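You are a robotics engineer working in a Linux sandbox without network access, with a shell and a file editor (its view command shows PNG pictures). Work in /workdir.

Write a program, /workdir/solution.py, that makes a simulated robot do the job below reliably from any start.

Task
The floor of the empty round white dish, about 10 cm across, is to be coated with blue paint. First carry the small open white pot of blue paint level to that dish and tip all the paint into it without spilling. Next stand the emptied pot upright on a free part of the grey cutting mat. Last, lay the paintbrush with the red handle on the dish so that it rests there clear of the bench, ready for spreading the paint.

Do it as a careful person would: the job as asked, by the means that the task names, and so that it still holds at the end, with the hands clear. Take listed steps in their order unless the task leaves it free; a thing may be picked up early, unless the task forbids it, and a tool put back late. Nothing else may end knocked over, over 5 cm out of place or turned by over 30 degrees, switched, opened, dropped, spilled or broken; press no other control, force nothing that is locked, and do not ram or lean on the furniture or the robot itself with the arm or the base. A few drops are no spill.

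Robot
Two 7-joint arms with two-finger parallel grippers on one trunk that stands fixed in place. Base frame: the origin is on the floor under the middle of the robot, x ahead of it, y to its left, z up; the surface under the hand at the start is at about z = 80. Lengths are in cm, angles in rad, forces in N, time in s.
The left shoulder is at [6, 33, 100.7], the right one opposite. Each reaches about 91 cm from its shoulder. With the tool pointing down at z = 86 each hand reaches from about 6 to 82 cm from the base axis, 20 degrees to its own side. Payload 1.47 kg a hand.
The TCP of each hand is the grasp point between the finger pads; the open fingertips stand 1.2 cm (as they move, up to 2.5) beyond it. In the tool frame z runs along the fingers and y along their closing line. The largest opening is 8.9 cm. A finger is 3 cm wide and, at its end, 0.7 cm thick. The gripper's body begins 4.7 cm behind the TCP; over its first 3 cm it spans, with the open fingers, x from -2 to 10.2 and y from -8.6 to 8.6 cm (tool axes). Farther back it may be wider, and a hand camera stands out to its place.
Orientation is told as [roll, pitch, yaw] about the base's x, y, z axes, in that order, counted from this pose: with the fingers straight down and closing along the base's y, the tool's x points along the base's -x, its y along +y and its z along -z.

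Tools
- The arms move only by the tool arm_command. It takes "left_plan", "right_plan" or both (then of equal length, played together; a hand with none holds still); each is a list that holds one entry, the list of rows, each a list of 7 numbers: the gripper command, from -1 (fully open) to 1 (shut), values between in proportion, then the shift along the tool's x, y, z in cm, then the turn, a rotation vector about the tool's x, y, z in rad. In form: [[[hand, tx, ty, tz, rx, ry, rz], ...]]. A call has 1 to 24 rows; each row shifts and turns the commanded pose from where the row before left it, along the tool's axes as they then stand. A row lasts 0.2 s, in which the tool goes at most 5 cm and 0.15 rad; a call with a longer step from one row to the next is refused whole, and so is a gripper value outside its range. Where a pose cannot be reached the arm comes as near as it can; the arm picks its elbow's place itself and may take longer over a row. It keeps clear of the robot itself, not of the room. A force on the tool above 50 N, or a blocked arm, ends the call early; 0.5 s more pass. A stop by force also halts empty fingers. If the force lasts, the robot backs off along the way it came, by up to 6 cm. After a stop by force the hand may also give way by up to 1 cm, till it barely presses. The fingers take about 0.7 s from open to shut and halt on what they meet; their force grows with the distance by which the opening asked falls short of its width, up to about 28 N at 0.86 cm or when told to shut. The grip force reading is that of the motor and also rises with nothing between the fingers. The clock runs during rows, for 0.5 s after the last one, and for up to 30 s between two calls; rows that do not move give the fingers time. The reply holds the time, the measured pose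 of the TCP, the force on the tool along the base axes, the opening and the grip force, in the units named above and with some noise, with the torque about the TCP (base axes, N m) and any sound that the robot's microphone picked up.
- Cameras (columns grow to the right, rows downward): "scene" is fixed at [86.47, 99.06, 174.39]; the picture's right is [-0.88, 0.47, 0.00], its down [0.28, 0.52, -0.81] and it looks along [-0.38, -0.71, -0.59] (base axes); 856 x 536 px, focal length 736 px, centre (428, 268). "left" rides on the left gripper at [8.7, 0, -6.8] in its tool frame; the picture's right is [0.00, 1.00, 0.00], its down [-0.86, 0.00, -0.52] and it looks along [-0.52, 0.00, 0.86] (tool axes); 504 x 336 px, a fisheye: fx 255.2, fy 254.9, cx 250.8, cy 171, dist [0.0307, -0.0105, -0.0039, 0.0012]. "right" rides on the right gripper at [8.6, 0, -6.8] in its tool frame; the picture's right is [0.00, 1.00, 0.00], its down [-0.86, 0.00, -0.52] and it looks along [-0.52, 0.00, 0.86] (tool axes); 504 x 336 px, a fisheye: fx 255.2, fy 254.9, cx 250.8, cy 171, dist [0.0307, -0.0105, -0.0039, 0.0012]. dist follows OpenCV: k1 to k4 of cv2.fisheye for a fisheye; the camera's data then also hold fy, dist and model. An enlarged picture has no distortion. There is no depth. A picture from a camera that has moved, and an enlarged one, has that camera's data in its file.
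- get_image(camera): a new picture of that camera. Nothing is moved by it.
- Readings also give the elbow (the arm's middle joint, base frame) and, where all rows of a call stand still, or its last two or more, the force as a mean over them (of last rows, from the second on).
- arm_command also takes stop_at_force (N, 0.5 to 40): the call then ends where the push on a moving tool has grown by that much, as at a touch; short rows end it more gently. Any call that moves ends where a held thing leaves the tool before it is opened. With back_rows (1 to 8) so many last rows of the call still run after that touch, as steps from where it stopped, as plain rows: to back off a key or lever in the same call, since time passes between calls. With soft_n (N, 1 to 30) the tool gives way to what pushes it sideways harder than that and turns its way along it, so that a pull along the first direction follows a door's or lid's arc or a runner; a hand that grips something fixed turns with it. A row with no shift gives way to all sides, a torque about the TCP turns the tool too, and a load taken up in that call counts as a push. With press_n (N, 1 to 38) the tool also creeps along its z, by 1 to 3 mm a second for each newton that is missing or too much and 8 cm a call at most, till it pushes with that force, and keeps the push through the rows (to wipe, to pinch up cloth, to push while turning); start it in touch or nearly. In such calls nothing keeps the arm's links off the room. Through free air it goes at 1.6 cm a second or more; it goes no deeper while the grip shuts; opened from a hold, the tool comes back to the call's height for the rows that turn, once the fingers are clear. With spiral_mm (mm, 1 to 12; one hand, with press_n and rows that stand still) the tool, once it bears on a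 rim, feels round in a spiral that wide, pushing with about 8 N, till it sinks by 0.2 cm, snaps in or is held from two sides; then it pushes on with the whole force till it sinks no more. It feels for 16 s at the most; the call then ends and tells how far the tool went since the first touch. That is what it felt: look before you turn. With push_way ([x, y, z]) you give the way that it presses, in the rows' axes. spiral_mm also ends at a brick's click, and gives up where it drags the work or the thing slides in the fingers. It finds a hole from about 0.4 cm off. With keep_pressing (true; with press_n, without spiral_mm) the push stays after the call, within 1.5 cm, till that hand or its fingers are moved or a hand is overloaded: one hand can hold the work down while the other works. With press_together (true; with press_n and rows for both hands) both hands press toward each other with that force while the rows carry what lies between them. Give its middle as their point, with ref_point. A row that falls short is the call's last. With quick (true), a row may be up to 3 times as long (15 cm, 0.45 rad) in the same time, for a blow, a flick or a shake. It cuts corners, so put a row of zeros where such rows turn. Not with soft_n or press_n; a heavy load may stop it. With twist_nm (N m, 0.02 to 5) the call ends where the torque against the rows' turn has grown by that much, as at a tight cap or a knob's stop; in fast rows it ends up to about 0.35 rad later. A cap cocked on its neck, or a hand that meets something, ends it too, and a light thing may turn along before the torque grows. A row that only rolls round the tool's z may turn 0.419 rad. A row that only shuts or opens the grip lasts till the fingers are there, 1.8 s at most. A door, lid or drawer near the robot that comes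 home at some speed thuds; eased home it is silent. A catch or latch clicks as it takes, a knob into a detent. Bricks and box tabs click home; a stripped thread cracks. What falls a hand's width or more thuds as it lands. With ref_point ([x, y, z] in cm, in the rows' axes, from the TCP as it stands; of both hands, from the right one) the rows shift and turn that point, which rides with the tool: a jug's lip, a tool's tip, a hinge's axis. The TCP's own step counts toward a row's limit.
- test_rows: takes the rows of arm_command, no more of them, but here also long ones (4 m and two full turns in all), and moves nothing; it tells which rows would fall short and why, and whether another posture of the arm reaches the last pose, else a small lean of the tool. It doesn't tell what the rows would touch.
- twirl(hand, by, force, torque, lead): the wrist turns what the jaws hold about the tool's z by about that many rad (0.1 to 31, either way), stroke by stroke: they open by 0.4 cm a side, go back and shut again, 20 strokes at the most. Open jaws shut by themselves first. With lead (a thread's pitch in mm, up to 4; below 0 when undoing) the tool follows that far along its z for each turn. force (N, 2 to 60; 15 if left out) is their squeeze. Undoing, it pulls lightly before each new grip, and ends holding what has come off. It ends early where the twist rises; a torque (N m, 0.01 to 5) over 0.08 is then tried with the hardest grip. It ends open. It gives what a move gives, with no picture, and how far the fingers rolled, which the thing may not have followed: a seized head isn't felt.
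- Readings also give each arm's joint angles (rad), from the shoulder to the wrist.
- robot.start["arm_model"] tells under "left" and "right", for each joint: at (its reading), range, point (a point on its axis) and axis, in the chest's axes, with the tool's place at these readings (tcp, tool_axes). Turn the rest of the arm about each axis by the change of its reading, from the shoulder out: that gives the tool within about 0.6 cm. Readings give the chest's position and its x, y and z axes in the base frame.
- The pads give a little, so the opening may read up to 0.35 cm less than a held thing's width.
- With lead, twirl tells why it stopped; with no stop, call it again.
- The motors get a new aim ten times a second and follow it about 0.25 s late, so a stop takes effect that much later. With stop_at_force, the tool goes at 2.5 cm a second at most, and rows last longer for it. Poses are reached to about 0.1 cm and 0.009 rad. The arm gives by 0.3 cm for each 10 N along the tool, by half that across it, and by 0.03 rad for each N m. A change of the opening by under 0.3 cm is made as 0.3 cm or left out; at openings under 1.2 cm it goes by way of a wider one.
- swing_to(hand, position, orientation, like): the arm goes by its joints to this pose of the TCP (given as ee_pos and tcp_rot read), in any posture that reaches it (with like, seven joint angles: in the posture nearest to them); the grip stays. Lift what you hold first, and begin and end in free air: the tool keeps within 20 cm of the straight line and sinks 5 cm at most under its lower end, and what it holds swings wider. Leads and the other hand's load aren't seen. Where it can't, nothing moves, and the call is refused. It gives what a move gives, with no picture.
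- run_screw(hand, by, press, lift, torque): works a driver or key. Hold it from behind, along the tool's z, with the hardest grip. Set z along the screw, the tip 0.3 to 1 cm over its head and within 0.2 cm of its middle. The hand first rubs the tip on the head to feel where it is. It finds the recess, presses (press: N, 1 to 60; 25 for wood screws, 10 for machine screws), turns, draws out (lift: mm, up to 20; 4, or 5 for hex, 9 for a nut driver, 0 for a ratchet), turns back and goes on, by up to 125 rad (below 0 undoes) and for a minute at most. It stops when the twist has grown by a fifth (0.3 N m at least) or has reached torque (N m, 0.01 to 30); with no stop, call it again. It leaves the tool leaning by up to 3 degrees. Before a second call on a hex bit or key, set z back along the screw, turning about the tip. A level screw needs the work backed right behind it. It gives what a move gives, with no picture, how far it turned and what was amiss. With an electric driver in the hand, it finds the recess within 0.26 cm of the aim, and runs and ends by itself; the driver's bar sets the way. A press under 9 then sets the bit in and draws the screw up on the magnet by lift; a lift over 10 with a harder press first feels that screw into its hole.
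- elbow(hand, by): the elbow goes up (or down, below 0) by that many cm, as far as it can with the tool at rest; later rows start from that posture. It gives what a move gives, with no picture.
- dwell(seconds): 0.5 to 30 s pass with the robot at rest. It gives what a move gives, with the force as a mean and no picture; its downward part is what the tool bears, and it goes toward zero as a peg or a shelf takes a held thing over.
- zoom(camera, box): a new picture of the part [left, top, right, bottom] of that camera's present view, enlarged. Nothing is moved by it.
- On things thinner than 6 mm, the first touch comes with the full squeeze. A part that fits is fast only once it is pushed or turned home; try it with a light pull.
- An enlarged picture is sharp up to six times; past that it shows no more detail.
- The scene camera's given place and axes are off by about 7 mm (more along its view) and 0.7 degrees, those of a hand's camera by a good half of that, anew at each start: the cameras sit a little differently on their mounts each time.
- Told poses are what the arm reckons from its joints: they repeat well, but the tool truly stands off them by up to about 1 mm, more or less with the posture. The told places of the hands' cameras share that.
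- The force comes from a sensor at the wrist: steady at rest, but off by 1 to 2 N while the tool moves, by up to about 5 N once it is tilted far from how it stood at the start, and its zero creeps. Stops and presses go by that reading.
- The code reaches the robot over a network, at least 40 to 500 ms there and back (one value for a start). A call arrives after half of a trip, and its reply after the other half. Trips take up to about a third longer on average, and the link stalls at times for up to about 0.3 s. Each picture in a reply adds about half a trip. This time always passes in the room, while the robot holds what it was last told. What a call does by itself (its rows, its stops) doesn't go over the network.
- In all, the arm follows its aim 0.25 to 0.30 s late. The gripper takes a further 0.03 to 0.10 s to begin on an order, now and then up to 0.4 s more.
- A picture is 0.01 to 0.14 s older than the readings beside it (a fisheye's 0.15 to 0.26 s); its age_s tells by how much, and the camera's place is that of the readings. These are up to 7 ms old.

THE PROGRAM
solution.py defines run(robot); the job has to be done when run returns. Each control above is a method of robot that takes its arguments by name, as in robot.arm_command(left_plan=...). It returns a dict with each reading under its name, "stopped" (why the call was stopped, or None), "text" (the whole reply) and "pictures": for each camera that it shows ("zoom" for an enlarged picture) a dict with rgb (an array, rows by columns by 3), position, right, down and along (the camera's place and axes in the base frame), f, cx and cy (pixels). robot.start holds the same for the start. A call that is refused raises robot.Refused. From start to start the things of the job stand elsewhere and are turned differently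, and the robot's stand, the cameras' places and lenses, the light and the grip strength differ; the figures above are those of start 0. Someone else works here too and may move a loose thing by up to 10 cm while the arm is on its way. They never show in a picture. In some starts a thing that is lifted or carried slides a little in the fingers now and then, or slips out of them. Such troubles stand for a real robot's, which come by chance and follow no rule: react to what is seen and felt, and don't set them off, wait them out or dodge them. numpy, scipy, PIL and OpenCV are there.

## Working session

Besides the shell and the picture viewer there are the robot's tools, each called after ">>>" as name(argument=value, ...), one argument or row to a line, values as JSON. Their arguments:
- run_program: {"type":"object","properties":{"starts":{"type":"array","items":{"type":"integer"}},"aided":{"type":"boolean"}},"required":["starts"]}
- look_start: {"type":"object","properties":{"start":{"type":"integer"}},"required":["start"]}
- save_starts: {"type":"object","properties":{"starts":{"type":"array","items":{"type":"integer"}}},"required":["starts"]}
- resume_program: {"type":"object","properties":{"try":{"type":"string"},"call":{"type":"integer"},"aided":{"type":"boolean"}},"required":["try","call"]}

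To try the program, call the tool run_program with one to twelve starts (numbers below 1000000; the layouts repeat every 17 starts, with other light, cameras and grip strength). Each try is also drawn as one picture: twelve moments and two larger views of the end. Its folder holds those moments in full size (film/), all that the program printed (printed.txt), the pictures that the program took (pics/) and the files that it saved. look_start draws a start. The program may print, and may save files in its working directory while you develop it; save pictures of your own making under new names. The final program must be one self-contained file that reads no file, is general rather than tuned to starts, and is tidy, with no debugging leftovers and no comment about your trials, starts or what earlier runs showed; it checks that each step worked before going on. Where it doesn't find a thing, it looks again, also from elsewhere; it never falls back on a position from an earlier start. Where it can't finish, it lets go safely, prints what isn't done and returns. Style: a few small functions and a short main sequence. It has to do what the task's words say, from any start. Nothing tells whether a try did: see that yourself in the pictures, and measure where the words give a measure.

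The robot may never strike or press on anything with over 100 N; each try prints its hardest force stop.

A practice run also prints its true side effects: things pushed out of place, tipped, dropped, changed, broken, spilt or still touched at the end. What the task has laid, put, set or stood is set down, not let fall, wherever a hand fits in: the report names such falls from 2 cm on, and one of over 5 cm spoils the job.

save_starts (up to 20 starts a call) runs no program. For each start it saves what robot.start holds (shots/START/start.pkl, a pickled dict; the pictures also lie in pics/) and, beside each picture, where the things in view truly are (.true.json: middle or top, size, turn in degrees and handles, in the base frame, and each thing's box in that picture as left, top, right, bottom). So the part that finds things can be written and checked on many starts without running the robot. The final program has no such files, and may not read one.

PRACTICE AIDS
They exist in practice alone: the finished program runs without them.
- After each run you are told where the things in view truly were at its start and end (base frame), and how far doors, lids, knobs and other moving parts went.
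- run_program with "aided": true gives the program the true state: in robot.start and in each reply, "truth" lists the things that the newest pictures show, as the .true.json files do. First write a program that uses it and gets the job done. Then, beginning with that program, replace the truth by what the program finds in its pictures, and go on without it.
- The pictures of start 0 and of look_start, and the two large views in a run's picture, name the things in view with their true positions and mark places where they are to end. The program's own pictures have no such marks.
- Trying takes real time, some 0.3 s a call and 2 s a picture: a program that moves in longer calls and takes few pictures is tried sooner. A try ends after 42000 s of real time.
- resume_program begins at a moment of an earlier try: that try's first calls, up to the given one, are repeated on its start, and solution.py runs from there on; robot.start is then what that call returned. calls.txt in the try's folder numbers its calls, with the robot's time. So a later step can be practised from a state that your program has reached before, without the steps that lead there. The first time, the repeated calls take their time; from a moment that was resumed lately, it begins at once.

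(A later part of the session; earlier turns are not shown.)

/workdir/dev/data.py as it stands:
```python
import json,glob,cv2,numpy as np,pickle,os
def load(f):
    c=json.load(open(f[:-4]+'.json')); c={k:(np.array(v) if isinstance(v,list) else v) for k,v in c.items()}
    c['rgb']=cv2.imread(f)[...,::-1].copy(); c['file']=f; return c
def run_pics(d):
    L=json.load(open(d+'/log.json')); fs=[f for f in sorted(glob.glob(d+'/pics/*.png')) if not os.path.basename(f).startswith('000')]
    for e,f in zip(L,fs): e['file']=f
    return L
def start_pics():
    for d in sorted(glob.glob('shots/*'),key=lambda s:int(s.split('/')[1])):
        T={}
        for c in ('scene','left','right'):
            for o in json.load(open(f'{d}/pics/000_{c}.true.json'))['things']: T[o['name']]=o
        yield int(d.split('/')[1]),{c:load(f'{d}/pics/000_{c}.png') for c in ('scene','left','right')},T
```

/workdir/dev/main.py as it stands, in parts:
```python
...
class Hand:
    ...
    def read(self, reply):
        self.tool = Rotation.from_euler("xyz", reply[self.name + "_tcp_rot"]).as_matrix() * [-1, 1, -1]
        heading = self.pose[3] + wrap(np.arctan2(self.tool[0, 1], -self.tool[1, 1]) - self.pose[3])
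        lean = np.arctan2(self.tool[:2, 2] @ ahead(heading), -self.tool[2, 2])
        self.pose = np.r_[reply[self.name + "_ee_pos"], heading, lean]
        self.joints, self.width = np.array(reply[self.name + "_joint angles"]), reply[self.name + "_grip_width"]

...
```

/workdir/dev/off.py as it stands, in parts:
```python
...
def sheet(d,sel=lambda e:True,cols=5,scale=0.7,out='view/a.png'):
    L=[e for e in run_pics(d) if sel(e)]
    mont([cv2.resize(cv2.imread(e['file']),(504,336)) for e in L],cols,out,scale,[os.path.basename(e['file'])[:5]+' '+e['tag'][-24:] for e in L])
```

```bash
cd /workdir; cat dev/build.sh; wc -l dev/main.py; sed -n 1,330p dev/main.py
```

```text
#!/bin/sh
cd /workdir
if [ "$1" = final ]; then cp dev/main.py solution.py; else cat dev/main.py dev/wrap.py > solution.py; fi
if [ "$1" = fault ]; then sed "s/__FAULTS__/'$2'.split()/" dev/fault.py >> solution.py; fi
python3 -c "import ast;ast.parse(open('solution.py').read())" && wc -l solution.py
646 dev/main.py
"""Tip the pot of blue paint into the dish, stand the pot on the mat, lay the brush across the dish.

Lengths are in cm and angles in rad. A pose is [x, y, z, heading, lean] of the TCP: the hand's camera
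stands out towards the heading, and lean swings the fingers from straight down towards it.
"""
import itertools

import cv2
import numpy as np
from scipy.spatial.transform import Rotation

BENCH, MAT = 80.0, 80.2
POT_R, POT_H = 2.5, 4.0
DISH_R, DISH_H = 4.95, 2.5
BRUSH_R, BRUSH_LENGTH, HANDLE = 0.35, 17.4, 12.9
WORK_AREA, MAT_AREA = (15, -62, 70, 62), (48, -30, 75, 30)

OPEN, FINGERTIP = 8.9, 2.5
CAMERA_CORNER = (10.4, 0, -7)
GRIPPER_OUTLINE = np.array([(0, 6, 0), (0, -6, 0), (-5.6, 0, -8), (-5.6, 0, -12)])
SHOULDERS = {1: np.array([6.0, 33.0]), -1: np.array([6.0, -33.0])}

SIDE_LEAN, SIDE_GRASP, TOP_GRASP = np.radians(55), 2.8, 4.9
POUR_TURNS, STAND_TURNS = np.radians([90, 65, 115]), np.radians([45, 60, 30])
FULL_TILT, CARRY, TRIES = 2.0, 4.2, 10


class Mishap(Exception):
    """A step did not go as it should."""


def ramp(value, low, high):
    return np.clip((value - low) / (high - low), 0, 1)


def wrap(angle):
    return (angle + np.pi) % (2 * np.pi) - np.pi


def ahead(heading):
    return np.array([np.cos(heading), np.sin(heading)])


def bearing(vector):
    return np.arctan2(vector[1], vector[0])


def gap(a, b):
    return np.linalg.norm(np.subtract(a[:2], b[:2]))


def up(pose, height):
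    return pose + [0, 0, height, 0, 0]


def forward(pose, distance):
    return pose + np.r_[distance * ahead(pose[3]), 0, 0, 0]


def axes(pose):
    return Rotation.from_euler("yz", [pose[4], pose[3] + np.pi]).as_matrix() * [-1, 1, -1]


# Seeing. Each finder searches an area (x0, y0, x1, y1) and returns (score, place); a score over 0 is a find.

class View:
    """A picture whose colours are log ratios to the wood of the bench, with the black gripper masked."""

    def __init__(self, robot, camera):
        self.camera = robot.get_image(camera=camera)["pictures"][camera]
        self.eye = np.array(self.camera["position"])
        logs = np.log(self.camera["rgb"].astype(np.float32) + 4)
        lit = logs[::4, ::4][logs[::4, ::4, 1] > min(np.log(45), np.median(logs))]
        warmth = lit[:, 0] - lit[:, 2]
        low, high = np.percentile(warmth, [78, 94])
        red, green, blue = (logs - np.median(lit[(warmth >= low) & (warmth <= high)], 0)).transpose(2, 0, 1)
        black = (blue < -0.55) & (np.abs(blue - red - 0.45) < 0.3)
        black = cv2.morphologyEx(black.astype(np.uint8), cv2.MORPH_OPEN, np.ones((11, 11)))
        seen = 1 - cv2.dilate(black, np.ones((5, 5)))
        self.tones = np.dstack([blue - red, red - green, blue, seen]).astype(np.float32)

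    def sample(self, points):
        """Coolness, redness, paleness and visibility at a grid of points in the base frame."""
        c = self.camera
        x, y, z = np.moveaxis((points - self.eye) @ np.array([c["right"], c["down"], c["along"]]).T, -1, 0)
        scale = 1 / np.maximum(z, 1e-3)
        if "dist" in c:
            off = np.hypot(x, y) + 1e-9
            angle = np.minimum(np.arctan2(off, z), 1.5)
            scale = angle * np.polyval([*c["dist"][::-1], 1], angle ** 2) / off
        u, v = c["cx"] - 0.5 + c["f"] * x * scale, c["cy"] - 0.5 + c.get("fy", c["f"]) * y * scale
        tones = cv2.remap(self.tones, np.float32(u), np.float32(v), cv2.INTER_LINEAR)
        return tones[..., 0].copy(), tones[..., 1].copy(), tones[..., 2].copy(), tones[..., 3] > 0.99


def widened(area, margin):
    return np.add(area, [-margin, -margin, margin, margin])


def around(place, half):
    return widened([*place[:2], *place[:2]], half)


def grid(area, z, step):
    x, y = np.meshgrid(np.arange(area[0], area[2], step), np.arange(area[1], area[3], step))
    return np.dstack([x, y, np.full_like(x, z)])


def ring(inner, outer, step):
    """A kernel that averages over a ring, and the direction of each of its cells."""
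    n = int(outer / step) + 1
    y, x = np.mgrid[-n:n + 1, -n:n + 1] * step
    cells = (np.hypot(x, y) >= inner) & (np.hypot(x, y) <= outer)
    return cells / cells.sum(), np.arctan2(y, x)


def spread(image, kernel):
    return cv2.filter2D(np.float32(image), -1, kernel, borderType=cv2.BORDER_CONSTANT)


def rim_map(pale, seen, radii, step):
    """For each cell, how much of a bright circle's outer edge lies round it, and that circle's radius."""
    gy, gx = np.gradient(cv2.GaussianBlur(pale, (0, 0), 0.8), step)
    weight = cv2.erode(np.uint8(seen), np.ones((3, 3))) / (np.hypot(gx, gy) + 0.3)
    maps = []
    for radius in radii:
        circle, angle = ring(radius - 0.7 * step, radius + 0.7 * step, step)
        edge = -spread(gx * weight, circle * np.cos(angle)) - spread(gy * weight, circle * np.sin(angle))
        maps.append(edge / np.maximum(spread(seen, circle), 0.6))
    return np.max(maps, 0), np.take(radii, np.argmax(maps, 0))


def find_vessel(view, area, radius, z, painted, step=0.125):
    """The best match of a round vessel with a thin white rim at height z, and blue inside if painted."""
    points = grid(widened(area, radius + 3), z, step)
    cool, _, pale, seen = view.sample(points)
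    radii, inside, outside = np.multiply([0.96, 1, 1.04], radius), ring(0, radius, step)[0], ring(radius + 1.2, radius + 2.6, step)[0]
    paint, not_wood = seen * ramp(cool, 0.65, 0.9), seen * ramp(cool, 0.15, 0.3)
    body, shown = np.maximum(not_wood * ramp(pale, -0.05, 0.2), paint), np.maximum(spread(seen, inside), 0.5)
    score = 0.5 * rim_map(pale, seen, radii, step)[0] + 0.3 * rim_map(-pale, seen, radii - 0.5, step)[0]
    score += 0.2 * (spread(body, inside) / shown - spread(body, outside))
    score *= spread(not_wood, inside) / shown
    if painted:
        score *= 1.25 * ramp(spread(paint, inside) - 4 * spread(paint, outside), 0, 0.1)
    inner = (slice(int((radius + 3) / step), -int((radius + 3) / step)),) * 2
    return score[inner].max() - 0.43, points[inner].reshape(-1, 3)[score[inner].argmax(), :2]


def find_dish(view, area):
    return find_vessel(view, area, DISH_R, BENCH + DISH_H, False)


def find_painted_dish(view, area):
    return find_vessel(view, area, DISH_R, BENCH + DISH_H, True)


def find_full_pot(view, area):
    return find_vessel(view, area, POT_R, BENCH + POT_H, True)


def find_empty_pot(view, area):
    return find_vessel(view, area, POT_R, MAT + POT_H, False)


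def find_brush(view, area, z=BENCH, step=0.125):
    """Middle and direction of the brush lying at height z, from its red handle, which tapers to the tail."""
    points = grid(widened(area, 9), z + BRUSH_R, step)
    cool, red, _, seen = view.sample(points)
    crimson = cv2.GaussianBlur(seen * (1.5 * red + 0.5 * cool), (0, 0), 0.1 / step)
    joined = cv2.morphologyEx(np.uint8(crimson > 0.12), cv2.MORPH_CLOSE, np.uint8(ring(0, 0.9, step)[0] > 0))
    _, labels, stats, _ = cv2.connectedComponentsWithStats(joined)
    found = [(0, None)]
    for label in np.flatnonzero(stats[1:, cv2.CC_STAT_AREA] * step ** 2 > 2) + 1:
        blob, weight = points[labels == label, :2], np.maximum(crimson[labels == label], 1e-3)
        centre = np.average(blob, 0, weight)
        along, across = np.linalg.svd((blob - centre) * np.sqrt(weight)[:, None], full_matrices=False)[2]
        reach = (blob - centre) @ along
        if reach.max() > -reach.min():
            along, reach = -along, -reach
        if 0.18 < np.std(blob @ across) < 0.45:
            middle = centre + along * (reach.max() - HANDLE + BRUSH_LENGTH / 2)
            found.append((4 - abs(np.ptp(reach) - HANDLE), np.r_[middle, bearing(along)]))
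    return max(found, key=lambda find: find[0])


def depth_inside(mask, step):
    return step * cv2.distanceTransform(np.pad(np.uint8(mask), 1), cv2.DIST_L2, 5)[1:-1, 1:-1]


def find_spot(view, area, step=0.2):
    """A bare patch with room for the pot, in the front part of the grey mat and well inside its edges."""
    points = grid(widened(area, 8), MAT, step)
    *tones, seen = view.sample(points)
    cool, red, pale = (cv2.medianBlur(tone, 5) for tone in tones)
    mat = seen & (np.abs(cool - 0.6) < 0.2) & (np.abs(red + 0.24) < 0.12) & (pale > -0.6)
    grey = mat & (pale < 0.3)
    if not grey.any():
        return 0, None
    shade = cv2.medianBlur(np.uint8(np.where(grey, pale, np.median(pale[grey])) * 100 + 128), 41) / 100 - 1.28
    bare = cv2.medianBlur(np.uint8(grey & (np.abs(pale - shade - 0.03) < 0.22)), 5)
    whole = cv2.morphologyEx(np.uint8(mat), cv2.MORPH_CLOSE, np.uint8(ring(0, 1.2, step)[0] > 0))
    score = np.minimum(np.minimum(depth_inside(bare, step) - 3.3, depth_inside(whole, step) - 6.8), 1)
    best = np.argmax(score - 0.05 * points[..., 0] - 0.01 * points[..., 1])
    return score.flat[best], points.reshape(-1, 3)[best, :2]


def holds_paint(view, place, z):
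    """Whether the patch of a vessel that is seen round this place is blue."""
    cool, _, _, seen = view.sample(grid(around(place, 1.2), z, 0.1))
    return np.mean(cool[seen] > 0.68) > 0.5


def held_rim(hand, view):
    """The middle of the level pot's rim in the hand: how far ahead of, left of and above the TCP."""
    flat, level = grid(around((0, 0), 5.2), 0, 0.06), Rotation.from_euler("z", hand.pose[3]).as_matrix()
    points = up(hand.pose, POT_H - SIDE_GRASP)[:3] + flat @ level.T
    _, _, pale, seen = view.sample(points)
    score, radius = rim_map(pale, seen, np.arange(2.2, 2.85, 0.05), 0.06)
    score[np.linalg.norm(flat, axis=2) > 2] = 0
    if score.max() < 0.5:
        raise Mishap("the pot does not sit well in the fingers")
    best = np.unravel_index(score.argmax(), score.shape)
    return (view.eye + (points[best] - view.eye) * POT_R / radius[best] - hand.pose[:3]) @ level


# Moving

class Arm:
    """The arm's kinematics, to rate how comfortably it can follow a way of poses."""

    def __init__(self, start, name, side):
        model, self.side = start["arm_model"][name], side
        self.zero, (self.low, self.high) = np.array(model["at"]), np.array(model["range"]).T
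        self.pivots, self.spins = np.add(model["point"], start["chest position"]), np.array(model["axis"])
        self.tcp, self.tool = np.add(model["tcp"], start["chest position"]), np.array(model["tool_axes"]).T

    def place(self, joints):
        turn, shift, pivots, spins = np.eye(3), np.zeros(3), [], []
        bends = Rotation.from_rotvec(self.spins * (joints - self.zero)[:, None]).as_matrix()
        for pivot, spin, bend in zip(self.pivots, self.spins, bends):
            pivots.append(turn @ pivot + shift)
            spins.append(turn @ spin)
            turn, shift = turn @ bend, shift + turn @ (pivot - bend @ pivot)
        return turn @ self.tcp + shift, turn @ self.tool, np.array(pivots), np.array(spins)

    def solve(self, joints, pose, rounds=12):
        """The nearest joints for a pose, and their margin to limits, singularities, robot and bench."""
        for _ in range(rounds):
            tcp, tool, pivots, spins = self.place(joints)
            error = np.r_[(pose[:3] - tcp) / 30, Rotation.from_matrix(axes(pose) @ tool.T).as_rotvec()]
            jacobian = np.vstack([np.cross(spins, tcp - pivots).T / 30, spins.T])
            if np.abs(error).max() < 5e-3:
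                posts = np.array([(0, 0), SHOULDERS[self.side], SHOULDERS[-self.side]])
                room = np.linalg.norm(pivots[4:, None, :2] - posts, axis=2) - [13, 11, 18]
                return joints, min(*(joints - self.low), *(self.high - joints), room.min() / 15,
                                   3 * np.linalg.svd(jacobian)[1][-1] - 0.2, (pivots[4, 2] - BENCH - 8) / 10)
            change = jacobian.T @ np.linalg.solve(jacobian @ jacobian.T + 1e-3 * np.eye(6), error)
            joints = joints + change * min(1, 0.4 / np.abs(change).max())
        return joints, -1

    def follow(self, joints, way):
        """The joints at the end of a way, and the least margin along it."""
        least = np.inf
        for a, b in zip(way, way[1:]):
            for pose in np.linspace(a, b, int(np.abs((b - a) / [5, 5, 5, 0.2, 0.2]).max()) + 2)[1:]:
                joints, margin = self.solve(joints, pose)
                least = min(least, margin)
        return joints, least

    def posture(self, pose):
        """Elbow-up joints for a pose."""
        out, down = bearing(pose[:2] - SHOULDERS[self.side]), np.r_[pose[:4], 0]
        guess = np.array([-self.side * out, 0, 0, 2, 0, 1.3, self.side * (pose[3] - out)])
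        return self.follow(self.solve(guess, down, 40)[0], [down, pose])[0]


class Hand:
    """One hand. While it holds a thing, taken is the pose in which it took it."""

    def __init__(self, robot, name):
        self.robot, self.name, self.side = robot, name, 1 if name == "left" else -1
        self.arm = Arm(robot.start, name, self.side)
        self.opening, self.taken, self.parked = OPEN, None, False
        self.pose = self.at(robot.start[name + "_ee_pos"], 0, self.side * robot.start[name + "_joint angles"][6])
        self.read(robot.start)

    def read(self, reply):
        self.tool = Rotation.from_euler("xyz", reply[self.name + "_tcp_rot"]).as_matrix() * [-1, 1, -1]
        heading = self.pose[3] + wrap(np.arctan2(self.tool[0, 1], -self.tool[1, 1]) - self.pose[3])
        lean = np.arctan2(self.tool[:2, 2] @ ahead(heading), -self.tool[2, 2])
        self.pose = np.r_[reply[self.name + "_ee_pos"], heading, lean]
        self.joints, self.width = np.array(reply[self.name + "_joint angles"]), reply[self.name + "_grip_width"]

    def view(self):
        return View(self.robot, self.name)

    def at(self, place, z, turn, lean=0.0):
        """The pose at a place whose heading is turned by so much from the line out of the shoulder."""
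        return np.r_[place[:2], z, bearing(place[:2] - SHOULDERS[self.side]) + turn, lean]

    def turn(self, pose):
        return pose[3] - self.at(pose, 0, 0)[3]

    def plan(self, path, openings):
        """The rows that lead through a path of poses, as a call's argument."""
        tcp, tool, rows = self.pose[:3], self.tool, []
        for pose, opening in zip(path, np.broadcast_to(openings, len(path))):
            turn = Rotation.from_matrix(tool.T @ axes(pose)).as_rotvec()
            rows.append(np.r_[np.clip(1 - 2 * opening / OPEN, -1, 1), (pose[:3] - tcp) @ tool, turn].tolist())
            tcp, tool = pose[:3], axes(pose)
        return {self.name + "_plan": [rows]}

    def can(self, way):
        return "would fall short" not in self.robot.test_rows(**self.plan(way, self.opening))["text"]

    def choose(self, ways):
        """The most comfortable of the ways that the arm can follow from where it is."""
        for way in sorted(ways, key=lambda way: -self.arm.follow(self.joints, [self.pose, *way])[1]):
            if self.can(way):
                return way
        raise Mishap("the arm cannot get there")

    def play(self, path, **guard):
        """Follow a path of poses, one for each row; True if a guard stopped it at a touch."""
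        self.parked = False
        for first in range(0, len(path), 24):
            part = path[first:first + 24]
            reply = self.robot.arm_command(**self.plan(part, self.opening), **guard)
            self.read(reply)
            if self.taken is not None and self.width < self.opening + 0.25:
```

```bash
cd /workdir; sed -n 330,700p dev/main.py
```

```text
            if self.taken is not None and self.width < self.opening + 0.25:
                self.taken = None
                raise Mishap("the thing slipped out of the fingers")
            if reply["stopped"] and guard:
                return True
            if reply["stopped"] or np.abs((self.pose - part[-1]) / [1, 1, 1, 0.1, 0.1]).max() > 0.6:
                raise Mishap(reply["stopped"] or "the arm fell short")
        return False

    def go(self, goal, speed=1.0, **guard):
        """Go straight to a pose, starting and ending softly."""
        change = goal - self.pose
        rows = 3 + int(max(np.linalg.norm(change[:3]) / 2.8, np.linalg.norm(change[3:]) / 0.087) / speed)
        shares = (1 - np.cos(np.linspace(0, np.pi, rows + 1)[1:])) / 2
        return self.play(self.pose + np.outer(shares, change), **guard)

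    def rise(self, z):
        if self.pose[2] < z:
            self.go(up(self.pose, z - self.pose[2]), 0.5)

    def swing(self, goal):
        """Bring the empty hand to a pose high over the bench, with the arm in its elbow-up posture."""
        self.rise(BENCH + 18)
        for _ in range(3):
            try:
                reply = self.robot.swing_to(hand=self.name, position=goal[:3].tolist(),
                                            orientation=[0.0, float(goal[4]), float(wrap(goal[3] + np.pi))],
                                            like=self.arm.posture(goal).tolist())
            except self.robot.Refused:
                self.go((self.pose + goal) / 2)
            else:
                self.pose = goal
                self.read(reply)
                break
        self.go(goal)

    def park(self):
        """Take the empty hand out of the way, to where its camera looks over the bench."""
        if not self.parked:
            self.swing(self.at((32, 52 * self.side), BENCH + 30, -1.7 * self.side, 1.1))
            self.parked = True

    def jaws(self, opening, step=9.0):
        """Change the opening, by at most step a row."""
        openings = np.r_[np.linspace(self.width, opening, int(abs(opening - self.width) / step) + 2)[1:], opening]
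        self.opening = opening
        self.read(self.robot.arm_command(**self.plan([self.pose] * len(openings), openings)))

    def touch(self, goal, beyond=1.2):
        """Come down to a pose and at most so far beyond; True if something is felt on the way."""
        self.go(up(goal, 0.8), 0.2, stop_at_force=4)
        return self.go(up(goal, -beyond), 0.05, stop_at_force=2.5)

    def take(self, opening, low, high):
        """Shut the fingers gently on a thing that is between low and high wide."""
        self.jaws(opening, 0.4)
        if not low < self.width < high:
            raise Mishap("the fingers did not close on the thing")
        self.taken = self.pose

    def put(self, goal):
        """Set the held thing down at about this pose, let go and rise clear of it."""
        if not self.touch(goal):
            raise Mishap("nothing was felt under the held thing")
        self.taken = None
        self.jaws(self.width + 3, 0.5)
        self.rise(self.pose[2] + 9)

    def back_off(self):
        """Put back what the hand holds, open it and draw it back to where it sees the place."""
        if self.taken is not None:
            self.go(np.r_[self.pose[:2], self.taken[2] + CARRY + 0.5, self.pose[3], self.taken[4]], 0.3)
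            self.go(up(self.taken, CARRY), 0.4)
            self.put(self.taken)
        if self.pose[2] < BENCH + 14:
            self.jaws(min(self.width + 3, OPEN), 0.5)
            self.rise(BENCH + 14)
            self.go(self.pose - np.r_[6 * self.tool[:, 2], 0, 0])


# The job

class Job:
    """The robot's hands, and the places where things were last seen."""

    def __init__(self, robot):
        self.robot, self.hands = robot, [Hand(robot, "right"), Hand(robot, "left")]
        self.places, self.poured = {}, False

    def views(self):
        """Sets of pictures: first without moving, then from other places."""
        yield [hand.view() for hand in self.hands]
        free = [hand for hand in self.hands if hand.taken is None]
        for hand in free:
            hand.park()
        yield [hand.view() for hand in free]
        yield [View(self.robot, "scene")]
        for hand, y in itertools.product(free if len(free) > 1 else [], (25, 0)):
            hand.swing(hand.at((36, y * hand.side), BENCH + 34, -2.4 * hand.side))
            view = hand.view()
            hand.park()
            yield [view]

    def survey(self, *finders):
        """Search the whole bench for some things and return their places."""
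        best = {find: (0, None) for find in finders}
        for views in self.views():
            for find, view in itertools.product([find for find in finders if best[find][0] <= 0], views):
                sight = find(view, MAT_AREA if find is find_spot else WORK_AREA)
                best[find] = max(best[find], sight, key=lambda sight: sight[0])
            if all(score > 0 for score, _ in best.values()):
                self.places.update({find: place for find, (_, place) in best.items()})
                return [place for _, place in best.values()]
        raise Mishap("not found: " + ", ".join(find.__name__[5:] for find in finders if best[find][0] <= 0))

    def glance(self, find, view):
        """Whether a thing is seen about where it last was; right there, a weak match will do."""
        score, place = find(view, around(self.places[find], 12))
        if score > 0 or place is not None and score > -0.1 and gap(place, self.places[find]) < 1.5:
            self.places[find] = place
        return self.places[find] is place

    def track(self, find, view):
        """The place of a thing, from this view or else from a search."""
        return self.places[find] if self.glance(find, view) else self.survey(find)[0]

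    def holder(self):
        return next((hand for hand in self.hands if hand.taken is not None), None)

    def send(self, options):
        """Of some (hand, way) pairs, take the most comfortable one and bring that hand to its way's start."""
        comforts = [hand.arm.follow(hand.arm.posture(way[0]), way)[1] for hand, way in options]
        for hand, way in (options[i] for i in np.argsort(comforts)[::-1][:5] if comforts[i] > -0.3):
            self.hands[1 - self.hands.index(hand)].park()
            hand.swing(way[0])
            if hand.can(way[1:]):
                return hand, way
        raise Mishap("no hand can get there")


def home_in(job, hand, find, goal, heights):
    """Come down on a thing in stages, aiming anew at each; returns the last aim."""
    for height in heights:
        if hand.go(up(goal, height), 0.6, **({} if height else {"stop_at_force": 6})):
            raise Mishap("the fingers met something")
        if not job.glance(find, hand.view()) or gap(job.places[find], goal) > 1.5 + height / 4:
            raise Mishap("the thing is not where it was seen")
        x, y, *direction = job.places[find]
        goal = np.r_[x, y, goal[2], goal[3] + (wrap(2 * (direction[0] - goal[3])) / 2 if direction else 0), goal[4]]
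        hand.go(up(goal, height), 0.6)
    return goal


def pour_pose(dish, heading, tilt, slide=(0, 0, 0)):
    """The pose that holds the pot's lip low over the middle of the dish, and the camera off the bench."""
    lip = Rotation.from_euler("yz", [tilt, heading]).apply(np.add([POT_R, 0, POT_H - SIDE_GRASP], slide))
    clearance = np.interp(tilt, [0, 0.5], [CARRY - DISH_H, 0.6])
    height = BENCH + DISH_H + clearance + POT_H * max(np.cos(tilt), 0)
    pose = np.r_[np.r_[dish + 0.3 * ahead(heading), height] - lip, heading, SIDE_LEAN - tilt]
    pose[2] = max(pose[2], BENCH + 2 - axes(pose)[2] @ CAMERA_CORNER)
    return pose


def pour_ways(hand, dish, held):
    """Ways to tip the pot over the dish, heading to the same side as in the pose held."""
    headings = [hand.at(dish, 0, np.copysign(turn, hand.turn(held)))[3] for turn in POUR_TURNS]
    return [[pour_pose(dish, heading, tilt) for tilt in np.linspace(0, FULL_TILT, 5)] for heading in headings]


def stand_ways(hand, spot, held):
    """Ways to bring the pot, gripped in the pose held, over its spot."""
    return [[hand.at(spot, held[2] + CARRY, np.copysign(turn, hand.turn(held)), held[4])] for turn in STAND_TURNS]


def take_pot(job, find, grasps, onward, goal):
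    """Grip the pot with the (height, turn, lean) that keeps off the dish and best suits the onward ways."""
    options = []
    for hand, (height, turn, lean), sense in itertools.product(job.hands, grasps, (1, -1)):
        grasp = hand.at(job.places[find], BENCH + height, sense * turn, lean)
        outline = grasp[:3] + GRIPPER_OUTLINE @ axes(grasp).T
        if all(gap(corner, job.places[find_dish]) > DISH_R + 3 or corner[2] > BENCH + DISH_H + 2 for corner in outline):
            options += [(hand, [up(grasp, 14), grasp, *way]) for way in onward(hand, goal, grasp)]
    hand, way = job.send(options)
    hand.jaws(OPEN)
    home_in(job, hand, find, way[1], (14, 5, 0))
    hand.jaws(2 * POT_R + 1, 1)
    hand.take(2 * POT_R - 1, 2 * POT_R - 0.5, 2 * POT_R + 0.4)
    return hand


def carry_to_dish(job, hand):
    """Carry the full pot level over the dish; returns how far it has slid in the fingers."""
    seated, dish = held_rim(hand, hand.view()), job.places[find_dish]
    hand.go(up(hand.pose, CARRY), 0.25)
    slide = held_rim(hand, hand.view()) - seated
    for _ in range(TRIES):
        heading = hand.choose(pour_ways(hand, dish, hand.pose))[0][3]
        hand.go(pour_pose(dish, heading, 0, slide), 0.45)
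        view = hand.view()
        slide, aimed, dish = held_rim(hand, view) - seated, dish, job.track(find_dish, view)
        if gap(aimed, dish) < 1.5:
            hand.go(pour_pose(dish, heading, 0, slide), 0.3)
            return slide
    raise Mishap("the dish does not stay in place")


def pour_paint(job):
    if job.poured:
        return
    _, dish, _ = job.survey(find_full_pot, find_dish, find_spot)
    hand = take_pot(job, find_full_pot, [(SIDE_GRASP, turn, SIDE_LEAN) for turn in POUR_TURNS], pour_ways, dish)
    slide = carry_to_dish(job, hand)
    path = [pour_pose(job.places[find_dish], hand.pose[3], tilt, slide) for tilt in np.linspace(0, FULL_TILT, 73)]
    hand.play(path[1:])
    job.robot.dwell(seconds=3)
    job.poured = True
    hand.play([up(pose, lift) for pose, lift in zip(path[-4::-3], np.sin(np.linspace(0, np.pi, 24)))])
    if holds_paint(hand.view(), hand.pose, hand.pose[2] + POT_H - SIDE_GRASP):
        job.poured = False
        raise Mishap("paint is left in the pot")


def stand_pot(job):
    hand = job.holder()
    if hand is None:
        *_, spot = job.survey(find_empty_pot, find_dish, find_spot)
        grasps = [(SIDE_GRASP + MAT - BENCH, turn, SIDE_LEAN) for turn in STAND_TURNS] + [(TOP_GRASP, 1.0, 0)]
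        hand = take_pot(job, find_empty_pot, grasps, stand_ways, spot)
        hand.go(up(hand.pose, CARRY), 0.25)
    goal, = hand.choose(stand_ways(hand, job.places[find_spot], hand.taken))
    hand.go(forward(goal, -13), 0.6)
    goal[:2] = job.track(find_spot, hand.view())
    hand.go(goal, 0.6)
    hand.put(up(goal, -CARRY))
    if find_empty_pot(hand.view(), around(goal, 2))[0] <= 0:
        raise Mishap("the pot does not stand where it was put")


def shift_to_circle(pose, centre, radius):
    """The shortest shift along a pose's heading that ends on a circle; infinite if the line misses it."""
    along, across = np.array([ahead(pose[3]), ahead(pose[3] + np.pi / 2)]) @ (centre - pose[:2])
    return along - np.copysign(np.sqrt(radius ** 2 - across ** 2), along) if abs(across) < radius else np.inf


def take_brush(job):
    """Pinch the brush with the fingertips; returns the hand and how far ahead of the middle it holds it.

    A brush that lies on the dish is taken where it crosses the rim, and one beside the dish where the
    fingers have room, so that they never close on the dish.
    """
    brush, dish = job.survey(find_brush, find_painted_dish)
    options = []
    for hand, flip in itertools.product(job.hands, (0, np.pi)):
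        turn = wrap(brush[2] + flip - hand.at(brush, 0, 0)[3])
        grasp = hand.at(brush, BENCH + FINGERTIP, turn)
        options.append((hand, [up(grasp, 16), grasp, hand.at(dish, grasp[2] + DISH_H, turn)]))
    hand, way = job.send(options)
    hand.jaws(3.5)
    middle = home_in(job, hand, find_brush, way[1], (16, 8))
    view = hand.view()
    job.glance(find_painted_dish, view)
    dish, (score, brush) = job.places[find_painted_dish], find_brush(view, around(middle, 6), BENCH + DISH_H)
    raised = np.r_[brush[:2], up(middle, DISH_H)[2:]] if score > 0 else middle
    shift = shift_to_circle(raised, dish, DISH_R - 0.1)
    if abs(shift) < 7:
        middle, beyond = raised, 0.05
    else:
        shift, beyond = shift_to_circle(middle, dish, DISH_R + 3.2) if gap(middle, dish) < DISH_R + 3.2 else 0, 1.2
    hand.go(up(forward(middle, shift), 3), 0.6)
    hand.touch(forward(middle, shift), beyond)
    hand.take(0, 0.3, 0.85)
    return hand, shift


def lay_brush(job):
    hand, shift = take_brush(job)
    dish, z = job.places[find_painted_dish], max(BENCH + FINGERTIP + CARRY, hand.pose[2] + DISH_H + 0.5)
    hand.go(up(hand.pose, z - hand.pose[2]), 0.25)
    for _ in range(TRIES):
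        hand.go(hand.at(dish, z, hand.turn(hand.taken)), 0.6)
        dish = job.track(find_painted_dish, hand.view())
        if gap(dish, hand.pose) < 1:
            break
    goal = forward(np.r_[dish, z, hand.pose[3:]], shift)
    hand.go(goal, 0.6)
    hand.put(up(goal, BENCH + FINGERTIP + DISH_H - z))
    hand.go(forward(hand.pose, -shift))
    view = hand.view()
    score, brush = find_brush(view, around(dish, 6), BENCH + DISH_H)
    if score <= 0 or gap(brush, job.track(find_painted_dish, view)) > 2.5:
        raise Mishap("the brush does not lie across the dish")


def succeeds(job, step):
    """Do a step; after a mishap, back off and begin it anew from what is then seen."""
    for _ in range(TRIES):
        try:
            step(job)
            return True
        except (Mishap, job.robot.Refused) as mishap:
            print(f"{step.__name__}: {mishap}")
        for hand in job.hands:
            try:
                hand.back_off()
            except (Mishap, job.robot.Refused) as mishap:
                print(f"backing off: {mishap}")
    return False


def run(robot):
    job = Job(robot)
    steps = [pour_paint, stand_pot, lay_brush]
    while steps and succeeds(job, steps[0]):
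        steps.pop(0)
    for hand in job.hands:
        hand.park()
    print("Not done: " + ", ".join(step.__name__ for step in steps) if steps else "Done.")
```

```bash
cd /workdir; cat dev/wrap.py dev/fault.py dev/off.py; ls runs | tail -30
```

```text
# ---- development logging (not part of the final program) ----
import json as _json, inspect as _inspect
_NAMES=['blue paint pot','white dish','red paintbrush']
_main=run
class _Spy:
    def __init__(s,robot):
        s._r=robot; s.log=[]; s.W={}; s.last=robot.start; s.rel=None; s.note(robot.start,'start',None)
    def note(s,r,tag,cam):
        r={**s.last,**r}
        T={o['name']:o for o in r.get('truth',[]) if o['name'] in _NAMES+['cutting mat']}
        for k,o in T.items():
            if k=='cutting mat': s.W[k]=o; continue
            c=np.array(o['centre']); near=[h for h in ('left','right') if np.linalg.norm(c-r[h+'_ee_pos'])<4.5]
            if near and r[near[0]+'_grip_width']<(5.3 if 'pot' in k else 1 if 'brush' in k else 0):
                R=Rotation.from_euler('xyz',r[near[0]+'_tcp_rot']).as_matrix()*[-1,1,-1]; rel=(c-r[near[0]+'_ee_pos'])@R
                if s.rel is None or s.rel[0]!=k or np.abs(rel-s.rel[1]).max()>0.3: s.rel=(k,rel); print(f"  held {k[-3:]} {r['clock']} {tag}",rel.round(1),o['tilt'])
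            elif k in s.W and np.linalg.norm(c-s.W[k]['centre'])>0.5 and s.W[k]['centre'][2]<83: print(f"  MOVED {k} {r['clock']} {tag}",s.W[k]['centre'],o['centre'],o['tilt'])
            s.W[k]=o
        if cam:
            s.log.append(dict(tag=tag,cam=cam,clock=r['clock'],truth=T,all=dict(s.W),hands={h:[list(r[h+'_ee_pos']),list(r[h+'_tcp_rot']),r[h+'_grip_width']] for h in ('left','right')})); _json.dump(s.log,open('log.json','w'))
    def __getattr__(s,n):
        f=getattr(s._r,n)
        if n in ('start','Refused'): return f
        def call(**kw):
            tag='/'.join(x.function for x in _inspect.stack(0)[1:6][::-1] if x.function not in ('view','__init__','views','<listcomp>','succeeds','run','play','go'))
            try: r=f(**kw)
            except s._r.Refused as e: print('  refused',n,tag,e); raise
            if 'left_ee_pos' in r: s.last=r
            if n=='get_image': s.note(r,tag,kw['camera'])
            elif n=='test_rows':
                if 'every row' not in r['text']: print('  test',tag,r['text'][:130])
            elif r['stopped'] and 'as was asked' not in r['stopped']: print('  stop',r['clock'],tag,r['stopped'][:70])
            return r
        return call
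def run(robot):
    _main(_Spy(robot))

# ---- development fault injection ----
FAULTS=set(__FAULTS__)
_rng=np.random.default_rng()
def _shift(n=10):
    return n*ahead(_rng.uniform(0,6.28))
_survey=Job.survey
def survey(self,*f):
    r=_survey(self,*f)
    for k,find in (('pot',find_full_pot),('brush',find_brush),('dish2',find_painted_dish)):
        if k in FAULTS and find in f:
            FAULTS.discard(k); d=_shift(_rng.uniform(5,10)); r[f.index(find)][:2]+=d; print('  FAULT',k,d.round(1))
    return r
Job.survey=survey
_carry=carry_to_dish
def carry_to_dish(job,hand):
    if 'dish' in FAULTS:
        FAULTS.discard('dish'); d=_shift(_rng.uniform(5,10)); job.places[find_dish]=job.places[find_dish]+d; print('  FAULT dish',d.round(1))
    return _carry(job,hand)
_play=Hand.play
def play(self,path,**kw):
    tag=[x.function for x in _inspect.stack(0)[1:4]]
    if self.taken is not None and not kw and gap(path[-1],self.pose)>6:
        for k,fn,lo,hi in (('dropfull','carry_to_dish',0.1,0.4),('dropempty','stand_pot',0.45,1),('dropbrush','lay_brush',0.65,0.95)):
            if k in FAULTS and fn in tag:
                FAULTS.discard(k); n=min(24,max(1,int(len(path)*_rng.uniform(lo,hi)))); part=list(path[:n]); part+=[part[-1]]*min(2,24-n)
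                o=np.full(len(part),self.opening); o[max(0,len(part)-4):]=self.width+1.2
                self.read(self.robot.arm_command(**self.plan(part,o))); self.jaws(self.opening); print('  FAULT',k,self.pose.round(1)); self.taken=None
                raise Mishap('the thing slipped out of the fingers')
    return _play(self,path,**kw)
Hand.play=play
import sys; sys.path.insert(0,'dev')
from data import *; from mont import mont
exec(open('dev/main.py').read())
np.set_printoptions(precision=2,suppress=True,linewidth=200)
class Fake:
    def __init__(s,p): s.p=p
    def get_image(s,camera): return {'pictures':{camera:s.p}}
def V(p): return View(Fake(load(p) if isinstance(p,str) else p),'x')
def sheet(d,sel=lambda e:True,cols=5,scale=0.7,out='view/a.png'):
    L=[e for e in run_pics(d) if sel(e)]
    mont([cv2.resize(cv2.imread(e['file']),(504,336)) for e in L],cols,out,scale,[os.path.basename(e['file'])[:5]+' '+e['tag'][-24:] for e in L])
007_start8
008_start0
009_start1
009_start3
009_start4
009_start5
009_start6
009_start7
009_start8
009_start9
010_start10
010_start11
010_start12
010_start13
010_start14
010_start15
010_start16
010_start5
011_start10
011_start2
011_start3
011_start4
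011_start6
011_start7
012_start10
012_start20
012_start24
012_start26
012_start4
012_start6
```

```bash
cd /workdir; for s in 24 20; do echo == $s; cat runs/012_start$s/printed.txt | cut -c1-200 | head -70; done
```

```text
== 24
  held pot 30.7 pour_paint/carry_to_dish/carry_to_dish [-0.3  0.   1. ] 0
  stop 33.8 carry_to_dish/carry_to_dish stopped in row 9 (right hand): the held thing left the tool; the comma
pour_paint: the thing slipped out of the fingers
  FAULT dropempty [42.9  1.1 86.9 -0.2  0.9]
stand_pot: the thing slipped out of the fingers
stand_pot: the thing is not where it was seen
stand_pot: the thing is not where it was seen
stand_pot: the thing is not where it was seen
stand_pot: the thing is not where it was seen
stand_pot: the thing is not where it was seen
stand_pot: the thing is not where it was seen
stand_pot: the thing is not where it was seen
stand_pot: the thing is not where it was seen
stand_pot: the thing is not where it was seen
Not done: stand_pot, lay_brush
== 20
  held pot 29.2 pour_paint/carry_to_dish/carry_to_dish [-0.8 -0.1  0.4] 0
  FAULT dropempty [54.8  6.9 87.1 -1.5  1. ]
stand_pot: the thing slipped out of the fingers
stand_pot: the thing is not where it was seen
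  MOVED blue paint pot 133.3 stand_pot/take_pot/home_in [50.1, 9.1, 82.0] [53.2, 14.2, 82.0] 0
stand_pot: the thing is not where it was seen
  held pot 179.0 stand_pot [-1.2 -0.1  0.1] 0
  FAULT dropbrush [36.7 14.6 86.7  1.6  0. ]
lay_brush: the thing slipped out of the fingers
  MOVED red paintbrush 248.4 survey/survey [42.5, 29.2, 80.3] [38.2, 18.3, 82.6] 21
lay_brush: the thing is not where it was seen
lay_brush: the thing is not where it was seen
lay_brush: the thing is not where it was seen
lay_brush: the thing is not where it was seen
lay_brush: the thing is not where it was seen
lay_brush: the thing is not where it was seen
lay_brush: the thing is not where it was seen
lay_brush: the thing is not where it was seen
lay_brush: the thing is not where it was seen
Not done: lay_brush
```

```bash
cd /workdir; for s in 4 6; do echo == $s; cat runs/012_start$s/printed.txt | cut -c1-200 | head -70; done; cat dev/data.py
```

```text
== 4
  held pot 26.1 pour_paint/carry_to_dish/carry_to_dish [-0.8  0.1  0.3] 0
  stop 31.3 carry_to_dish/carry_to_dish stopped in row 8 (left hand): the held thing left the tool; the comman
pour_paint: the thing slipped out of the fingers
  stop 62.6 carry_to_dish/carry_to_dish stopped in row 9 (left hand): the held thing left the tool; the comman
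pour_paint: the thing slipped out of the fingers
  held pot 93.6 pour_paint/carry_to_dish/carry_to_dish [-1.8  0.1  1. ] 0
  stop 96.4 carry_to_dish/carry_to_dish stopped in row 10 (left hand): the held thing left the tool; the comma
pour_paint: the thing slipped out of the fingers
  test pour_paint/take_pot/send/can right hand would fall short: row 6 (row 6: the arm would meet the other arm; short by 1.0 cm and 0.227 rad; no clear posture reach
  test pour_paint/take_pot/send/can right hand would fall short: row 6 (row 6: the arm would meet the other arm; short by 1.0 cm and 0.227 rad; no clear posture reach
  test pour_paint/take_pot/send/can right hand would fall short: row 6 (row 6: the arm would meet the other arm; short by 1.0 cm and 0.227 rad; no clear posture reach
  held pot 141.3 pour_paint/carry_to_dish/carry_to_dish [-0.9 -0.   0.1] 0
  test pour_paint/carry_to_dish/carry_to_dish/choose/can right hand would fall short: row 5 (row 5: the arm would meet the other arm; short by 1.0 cm and 0.227 rad; no clear posture reach
  FAULT dropempty [ 44.3 -10.2  87.    1.8   1. ]
stand_pot: the thing slipped out of the fingers
  held pot 221.5 stand_pot [-0.8  0.   3. ] 0
stand_pot: the arm fell short
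  MOVED blue paint pot 265.6 stand_pot/take_pot/home_in [41.7, -6.5, 82.0] [46.5, -9.6, 82.0] 0
stand_pot: the thing is not where it was seen
  FAULT dropbrush [33.5  9.4 86.6 -0.3 -0. ]
lay_brush: the thing slipped out of the fingers
  MOVED red paintbrush 352.6 survey/survey [51.3, 31.4, 80.3] [35.2, 13.6, 80.3] 90
  held ush 385.0 lay_brush [ 3.2 -0.   2.2] 90
Done.
== 6
  held pot 30.2 pour_paint/carry_to_dish/carry_to_dish [-0.6  0.   0.6] 0
  FAULT dropempty [58.6 -7.  86.8 -1.6  1. ]
stand_pot: the thing slipped out of the fingers
stand_pot: the thing is not where it was seen
stand_pot: the thing is not where it was seen
  held pot 171.0 stand_pot [-0.8 -0.   2.7] 0
  FAULT dropbrush [42.8  5.9 86.7  1.3 -0. ]
lay_brush: the thing slipped out of the fingers
  MOVED red paintbrush 234.9 survey/survey [51.5, 16.6, 80.3] [47.0, 9.1, 80.3] 90
  held ush 270.1 lay_brush [ 0.6 -0.   2.2] 90
Done.
import json,glob,cv2,numpy as np,pickle,os
def load(f):
    c=json.load(open(f[:-4]+'.json')); c={k:(np.array(v) if isinstance(v,list) else v) for k,v in c.items()}
    c['rgb']=cv2.imread(f)[...,::-1].copy(); c['file']=f; return c
def run_pics(d):
    L=json.load(open(d+'/log.json')); fs=[f for f in sorted(glob.glob(d+'/pics/*.png')) if not os.path.basename(f).startswith('000')]
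    for e,f in zip(L,fs): e['file']=f
    return L
def start_pics():
    for d in sorted(glob.glob('shots/*'),key=lambda s:int(s.split('/')[1])):
        T={}
        for c in ('scene','left','right'):
            for o in json.load(open(f'{d}/pics/000_{c}.true.json'))['things']: T[o['name']]=o
        yield int(d.split('/')[1]),{c:load(f'{d}/pics/000_{c}.png') for c in ('scene','left','right')},T
```

```bash
cd /workdir; cat > /tmp/a.py <<'E'
exec(open('dev/off.py').read())
L=run_pics('runs/012_start24')
for e in L:
    p=e['all'].get('blue paint pot')
    print(os.path.basename(e['file']),e['clock'],e['tag'],e['cam'],p['centre'],np.round(e['hands'][e['cam']][0],1) if e['cam']!='scene' else '',np.round(e['hands'][e['cam']][1],2) if e['cam']!='scene' else '')
sheet('runs/012_start24',lambda e:'stand_pot' in e['tag'] and e['clock']<200)
E
python3 /tmp/a.py | tail -62 | head -36
```

```text
001_right.png 0.0 survey/survey right [44.7, -19.7, 82.0] [ 31.9 -22.7 114. ] [0. 0. 0.]
002_left.png 0.0 survey/survey left [44.7, -19.7, 82.0] [ 38.5   7.3 114.4] [0. 0. 0.]
012_right.png 14.5 pour_paint/take_pot/home_in right [44.7, -19.7, 82.0] [ 44.9 -18.9  96.8] [ 0.01  0.96 -1.22]
016_right.png 19.1 pour_paint/take_pot/home_in right [44.7, -19.7, 82.0] [ 44.6 -20.4  87.8] [-0.01  0.96 -1.23]
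020_right.png 24.2 pour_paint/take_pot/home_in right [44.7, -19.7, 82.0] [ 44.7 -20.3  82.9] [-0.01  0.96 -1.23]
025_right.png 30.7 pour_paint/carry_to_dish/carry_to_dish right [44.4, -19.8, 82.0] [ 44.6 -20.4  82.8] [-0.01  0.96 -1.23]
031_right.png 40.9 survey/survey right [44.4, -19.8, 82.0] [ 46.2 -25.1  97.4] [ 0.    0.97 -1.23]
032_left.png 40.9 survey/survey left [44.4, -19.8, 82.0] [ 32.   51.9 109.9] [-0.01  1.1   2.07]
041_right.png 56.6 pour_paint/take_pot/home_in right [44.4, -19.8, 82.0] [ 44.4 -20.5  96.8] [0.   0.96 1.89]
045_right.png 61.2 pour_paint/take_pot/home_in right [44.4, -19.8, 82.0] [ 44.6 -19.2  87.7] [0.   0.96 1.89]
049_right.png 66.3 pour_paint/take_pot/home_in right [44.4, -19.8, 82.0] [ 44.5 -19.1  82.8] [-0.01  0.96  1.88]
054_right.png 72.1 pour_paint/carry_to_dish/carry_to_dish right [44.7, -19.8, 82.0] [ 44.5 -19.1  82.8] [0.   0.95 1.88]
056_right.png 75.3 pour_paint/carry_to_dish/carry_to_dish right [44.7, -19.8, 86.2] [ 44.4 -19.1  87. ] [0.   0.96 1.89]
060_right.png 79.9 pour_paint/carry_to_dish/carry_to_dish right [31.1, -15.3, 86.2] [ 30.7 -14.7  87. ] [-0.01  0.96  2.13]
071_right.png 108.7 pour_paint right [31.3, -13.9, 86.3] [ 30.9 -13.3  87. ] [-0.    0.96  2.13]
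080_right.png 122.6 survey/survey right [42.0, -1.9, 82.0] [38.1  2.1 97.6] [0.01 0.95 2.92]
081_left.png 122.6 survey/survey left [42.0, -1.9, 82.0] [ 32.   51.9 109.9] [-0.    1.1   2.07]
089_right.png 134.1 stand_pot/take_pot/home_in right [42.0, -1.9, 82.0] [41.5 -1.4 98.9] [ 0.   -0.    2.87]
093_right.png 138.6 stand_pot/take_pot/home_in right [42.0, -1.9, 82.0] [41.9 -1.4 89.8] [ 0.   -0.    2.87]
096_right.png 143.7 stand_pot/take_pot/home_in right [42.0, -1.9, 82.0] [41.6 -1.4 84.9] [ 0.   -0.    2.87]
101_right.png 150.1 survey/survey right [42.0, -1.9, 82.0] [ 41.6  -1.5 100. ] [ 0.   -0.    2.87]
102_left.png 150.1 survey/survey left [42.0, -1.9, 82.0] [ 32.   51.9 109.9] [-0.01  1.1   2.07]
109_right.png 159.4 stand_pot/take_pot/home_in right [42.0, -1.9, 82.0] [41.9 -1.4 98.9] [-0.    0.    2.87]
112_right.png 164.0 stand_pot/take_pot/home_in right [42.0, -1.9, 82.0] [41.9 -1.5 89.9] [0.   0.   2.86]
116_right.png 169.1 stand_pot/take_pot/home_in right [42.0, -1.9, 82.0] [41.6 -1.4 84.9] [0.   0.   2.87]
121_right.png 175.4 survey/survey right [42.0, -1.9, 82.0] [ 41.6  -1.4 100. ] [0.   0.   2.87]
122_left.png 175.4 survey/survey left [42.0, -1.9, 82.0] [ 32.   51.9 109.9] [-0.01  1.1   2.07]
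128_right.png 184.7 stand_pot/take_pot/home_in right [42.0, -1.9, 82.0] [41.8 -1.3 98.8] [-0.01 -0.    2.87]
132_right.png 189.2 stand_pot/take_pot/home_in right [42.0, -1.9, 82.0] [41.9 -1.4 89.8] [0.   0.   2.87]
135_right.png 194.3 stand_pot/take_pot/home_in right [42.0, -1.9, 82.0] [41.6 -1.4 84.8] [-0.   -0.    2.87]
140_right.png 200.8 survey/survey right [42.0, -1.9, 82.0] [ 41.6  -1.4 100. ] [0.   0.   2.87]
141_left.png 200.8 survey/survey left [42.0, -1.9, 82.0] [ 32.   51.9 109.9] [-0.01  1.1   2.07]
148_right.png 210.1 stand_pot/take_pot/home_in right [42.0, -1.9, 82.0] [42.  -1.3 98.9] [0.   0.   2.86]
151_right.png 214.6 stand_pot/take_pot/home_in right [42.0, -1.9, 82.0] [41.9 -1.5 89.9] [0.   0.   2.87]
155_right.png 219.8 stand_pot/take_pot/home_in right [42.0, -1.9, 82.0] [41.6 -1.6 84.9] [0.   0.   2.86]
159_right.png 226.1 survey/survey right [42.0, -1.9, 82.0] [ 41.6  -1.6 100. ] [-0.    0.    2.86]
```

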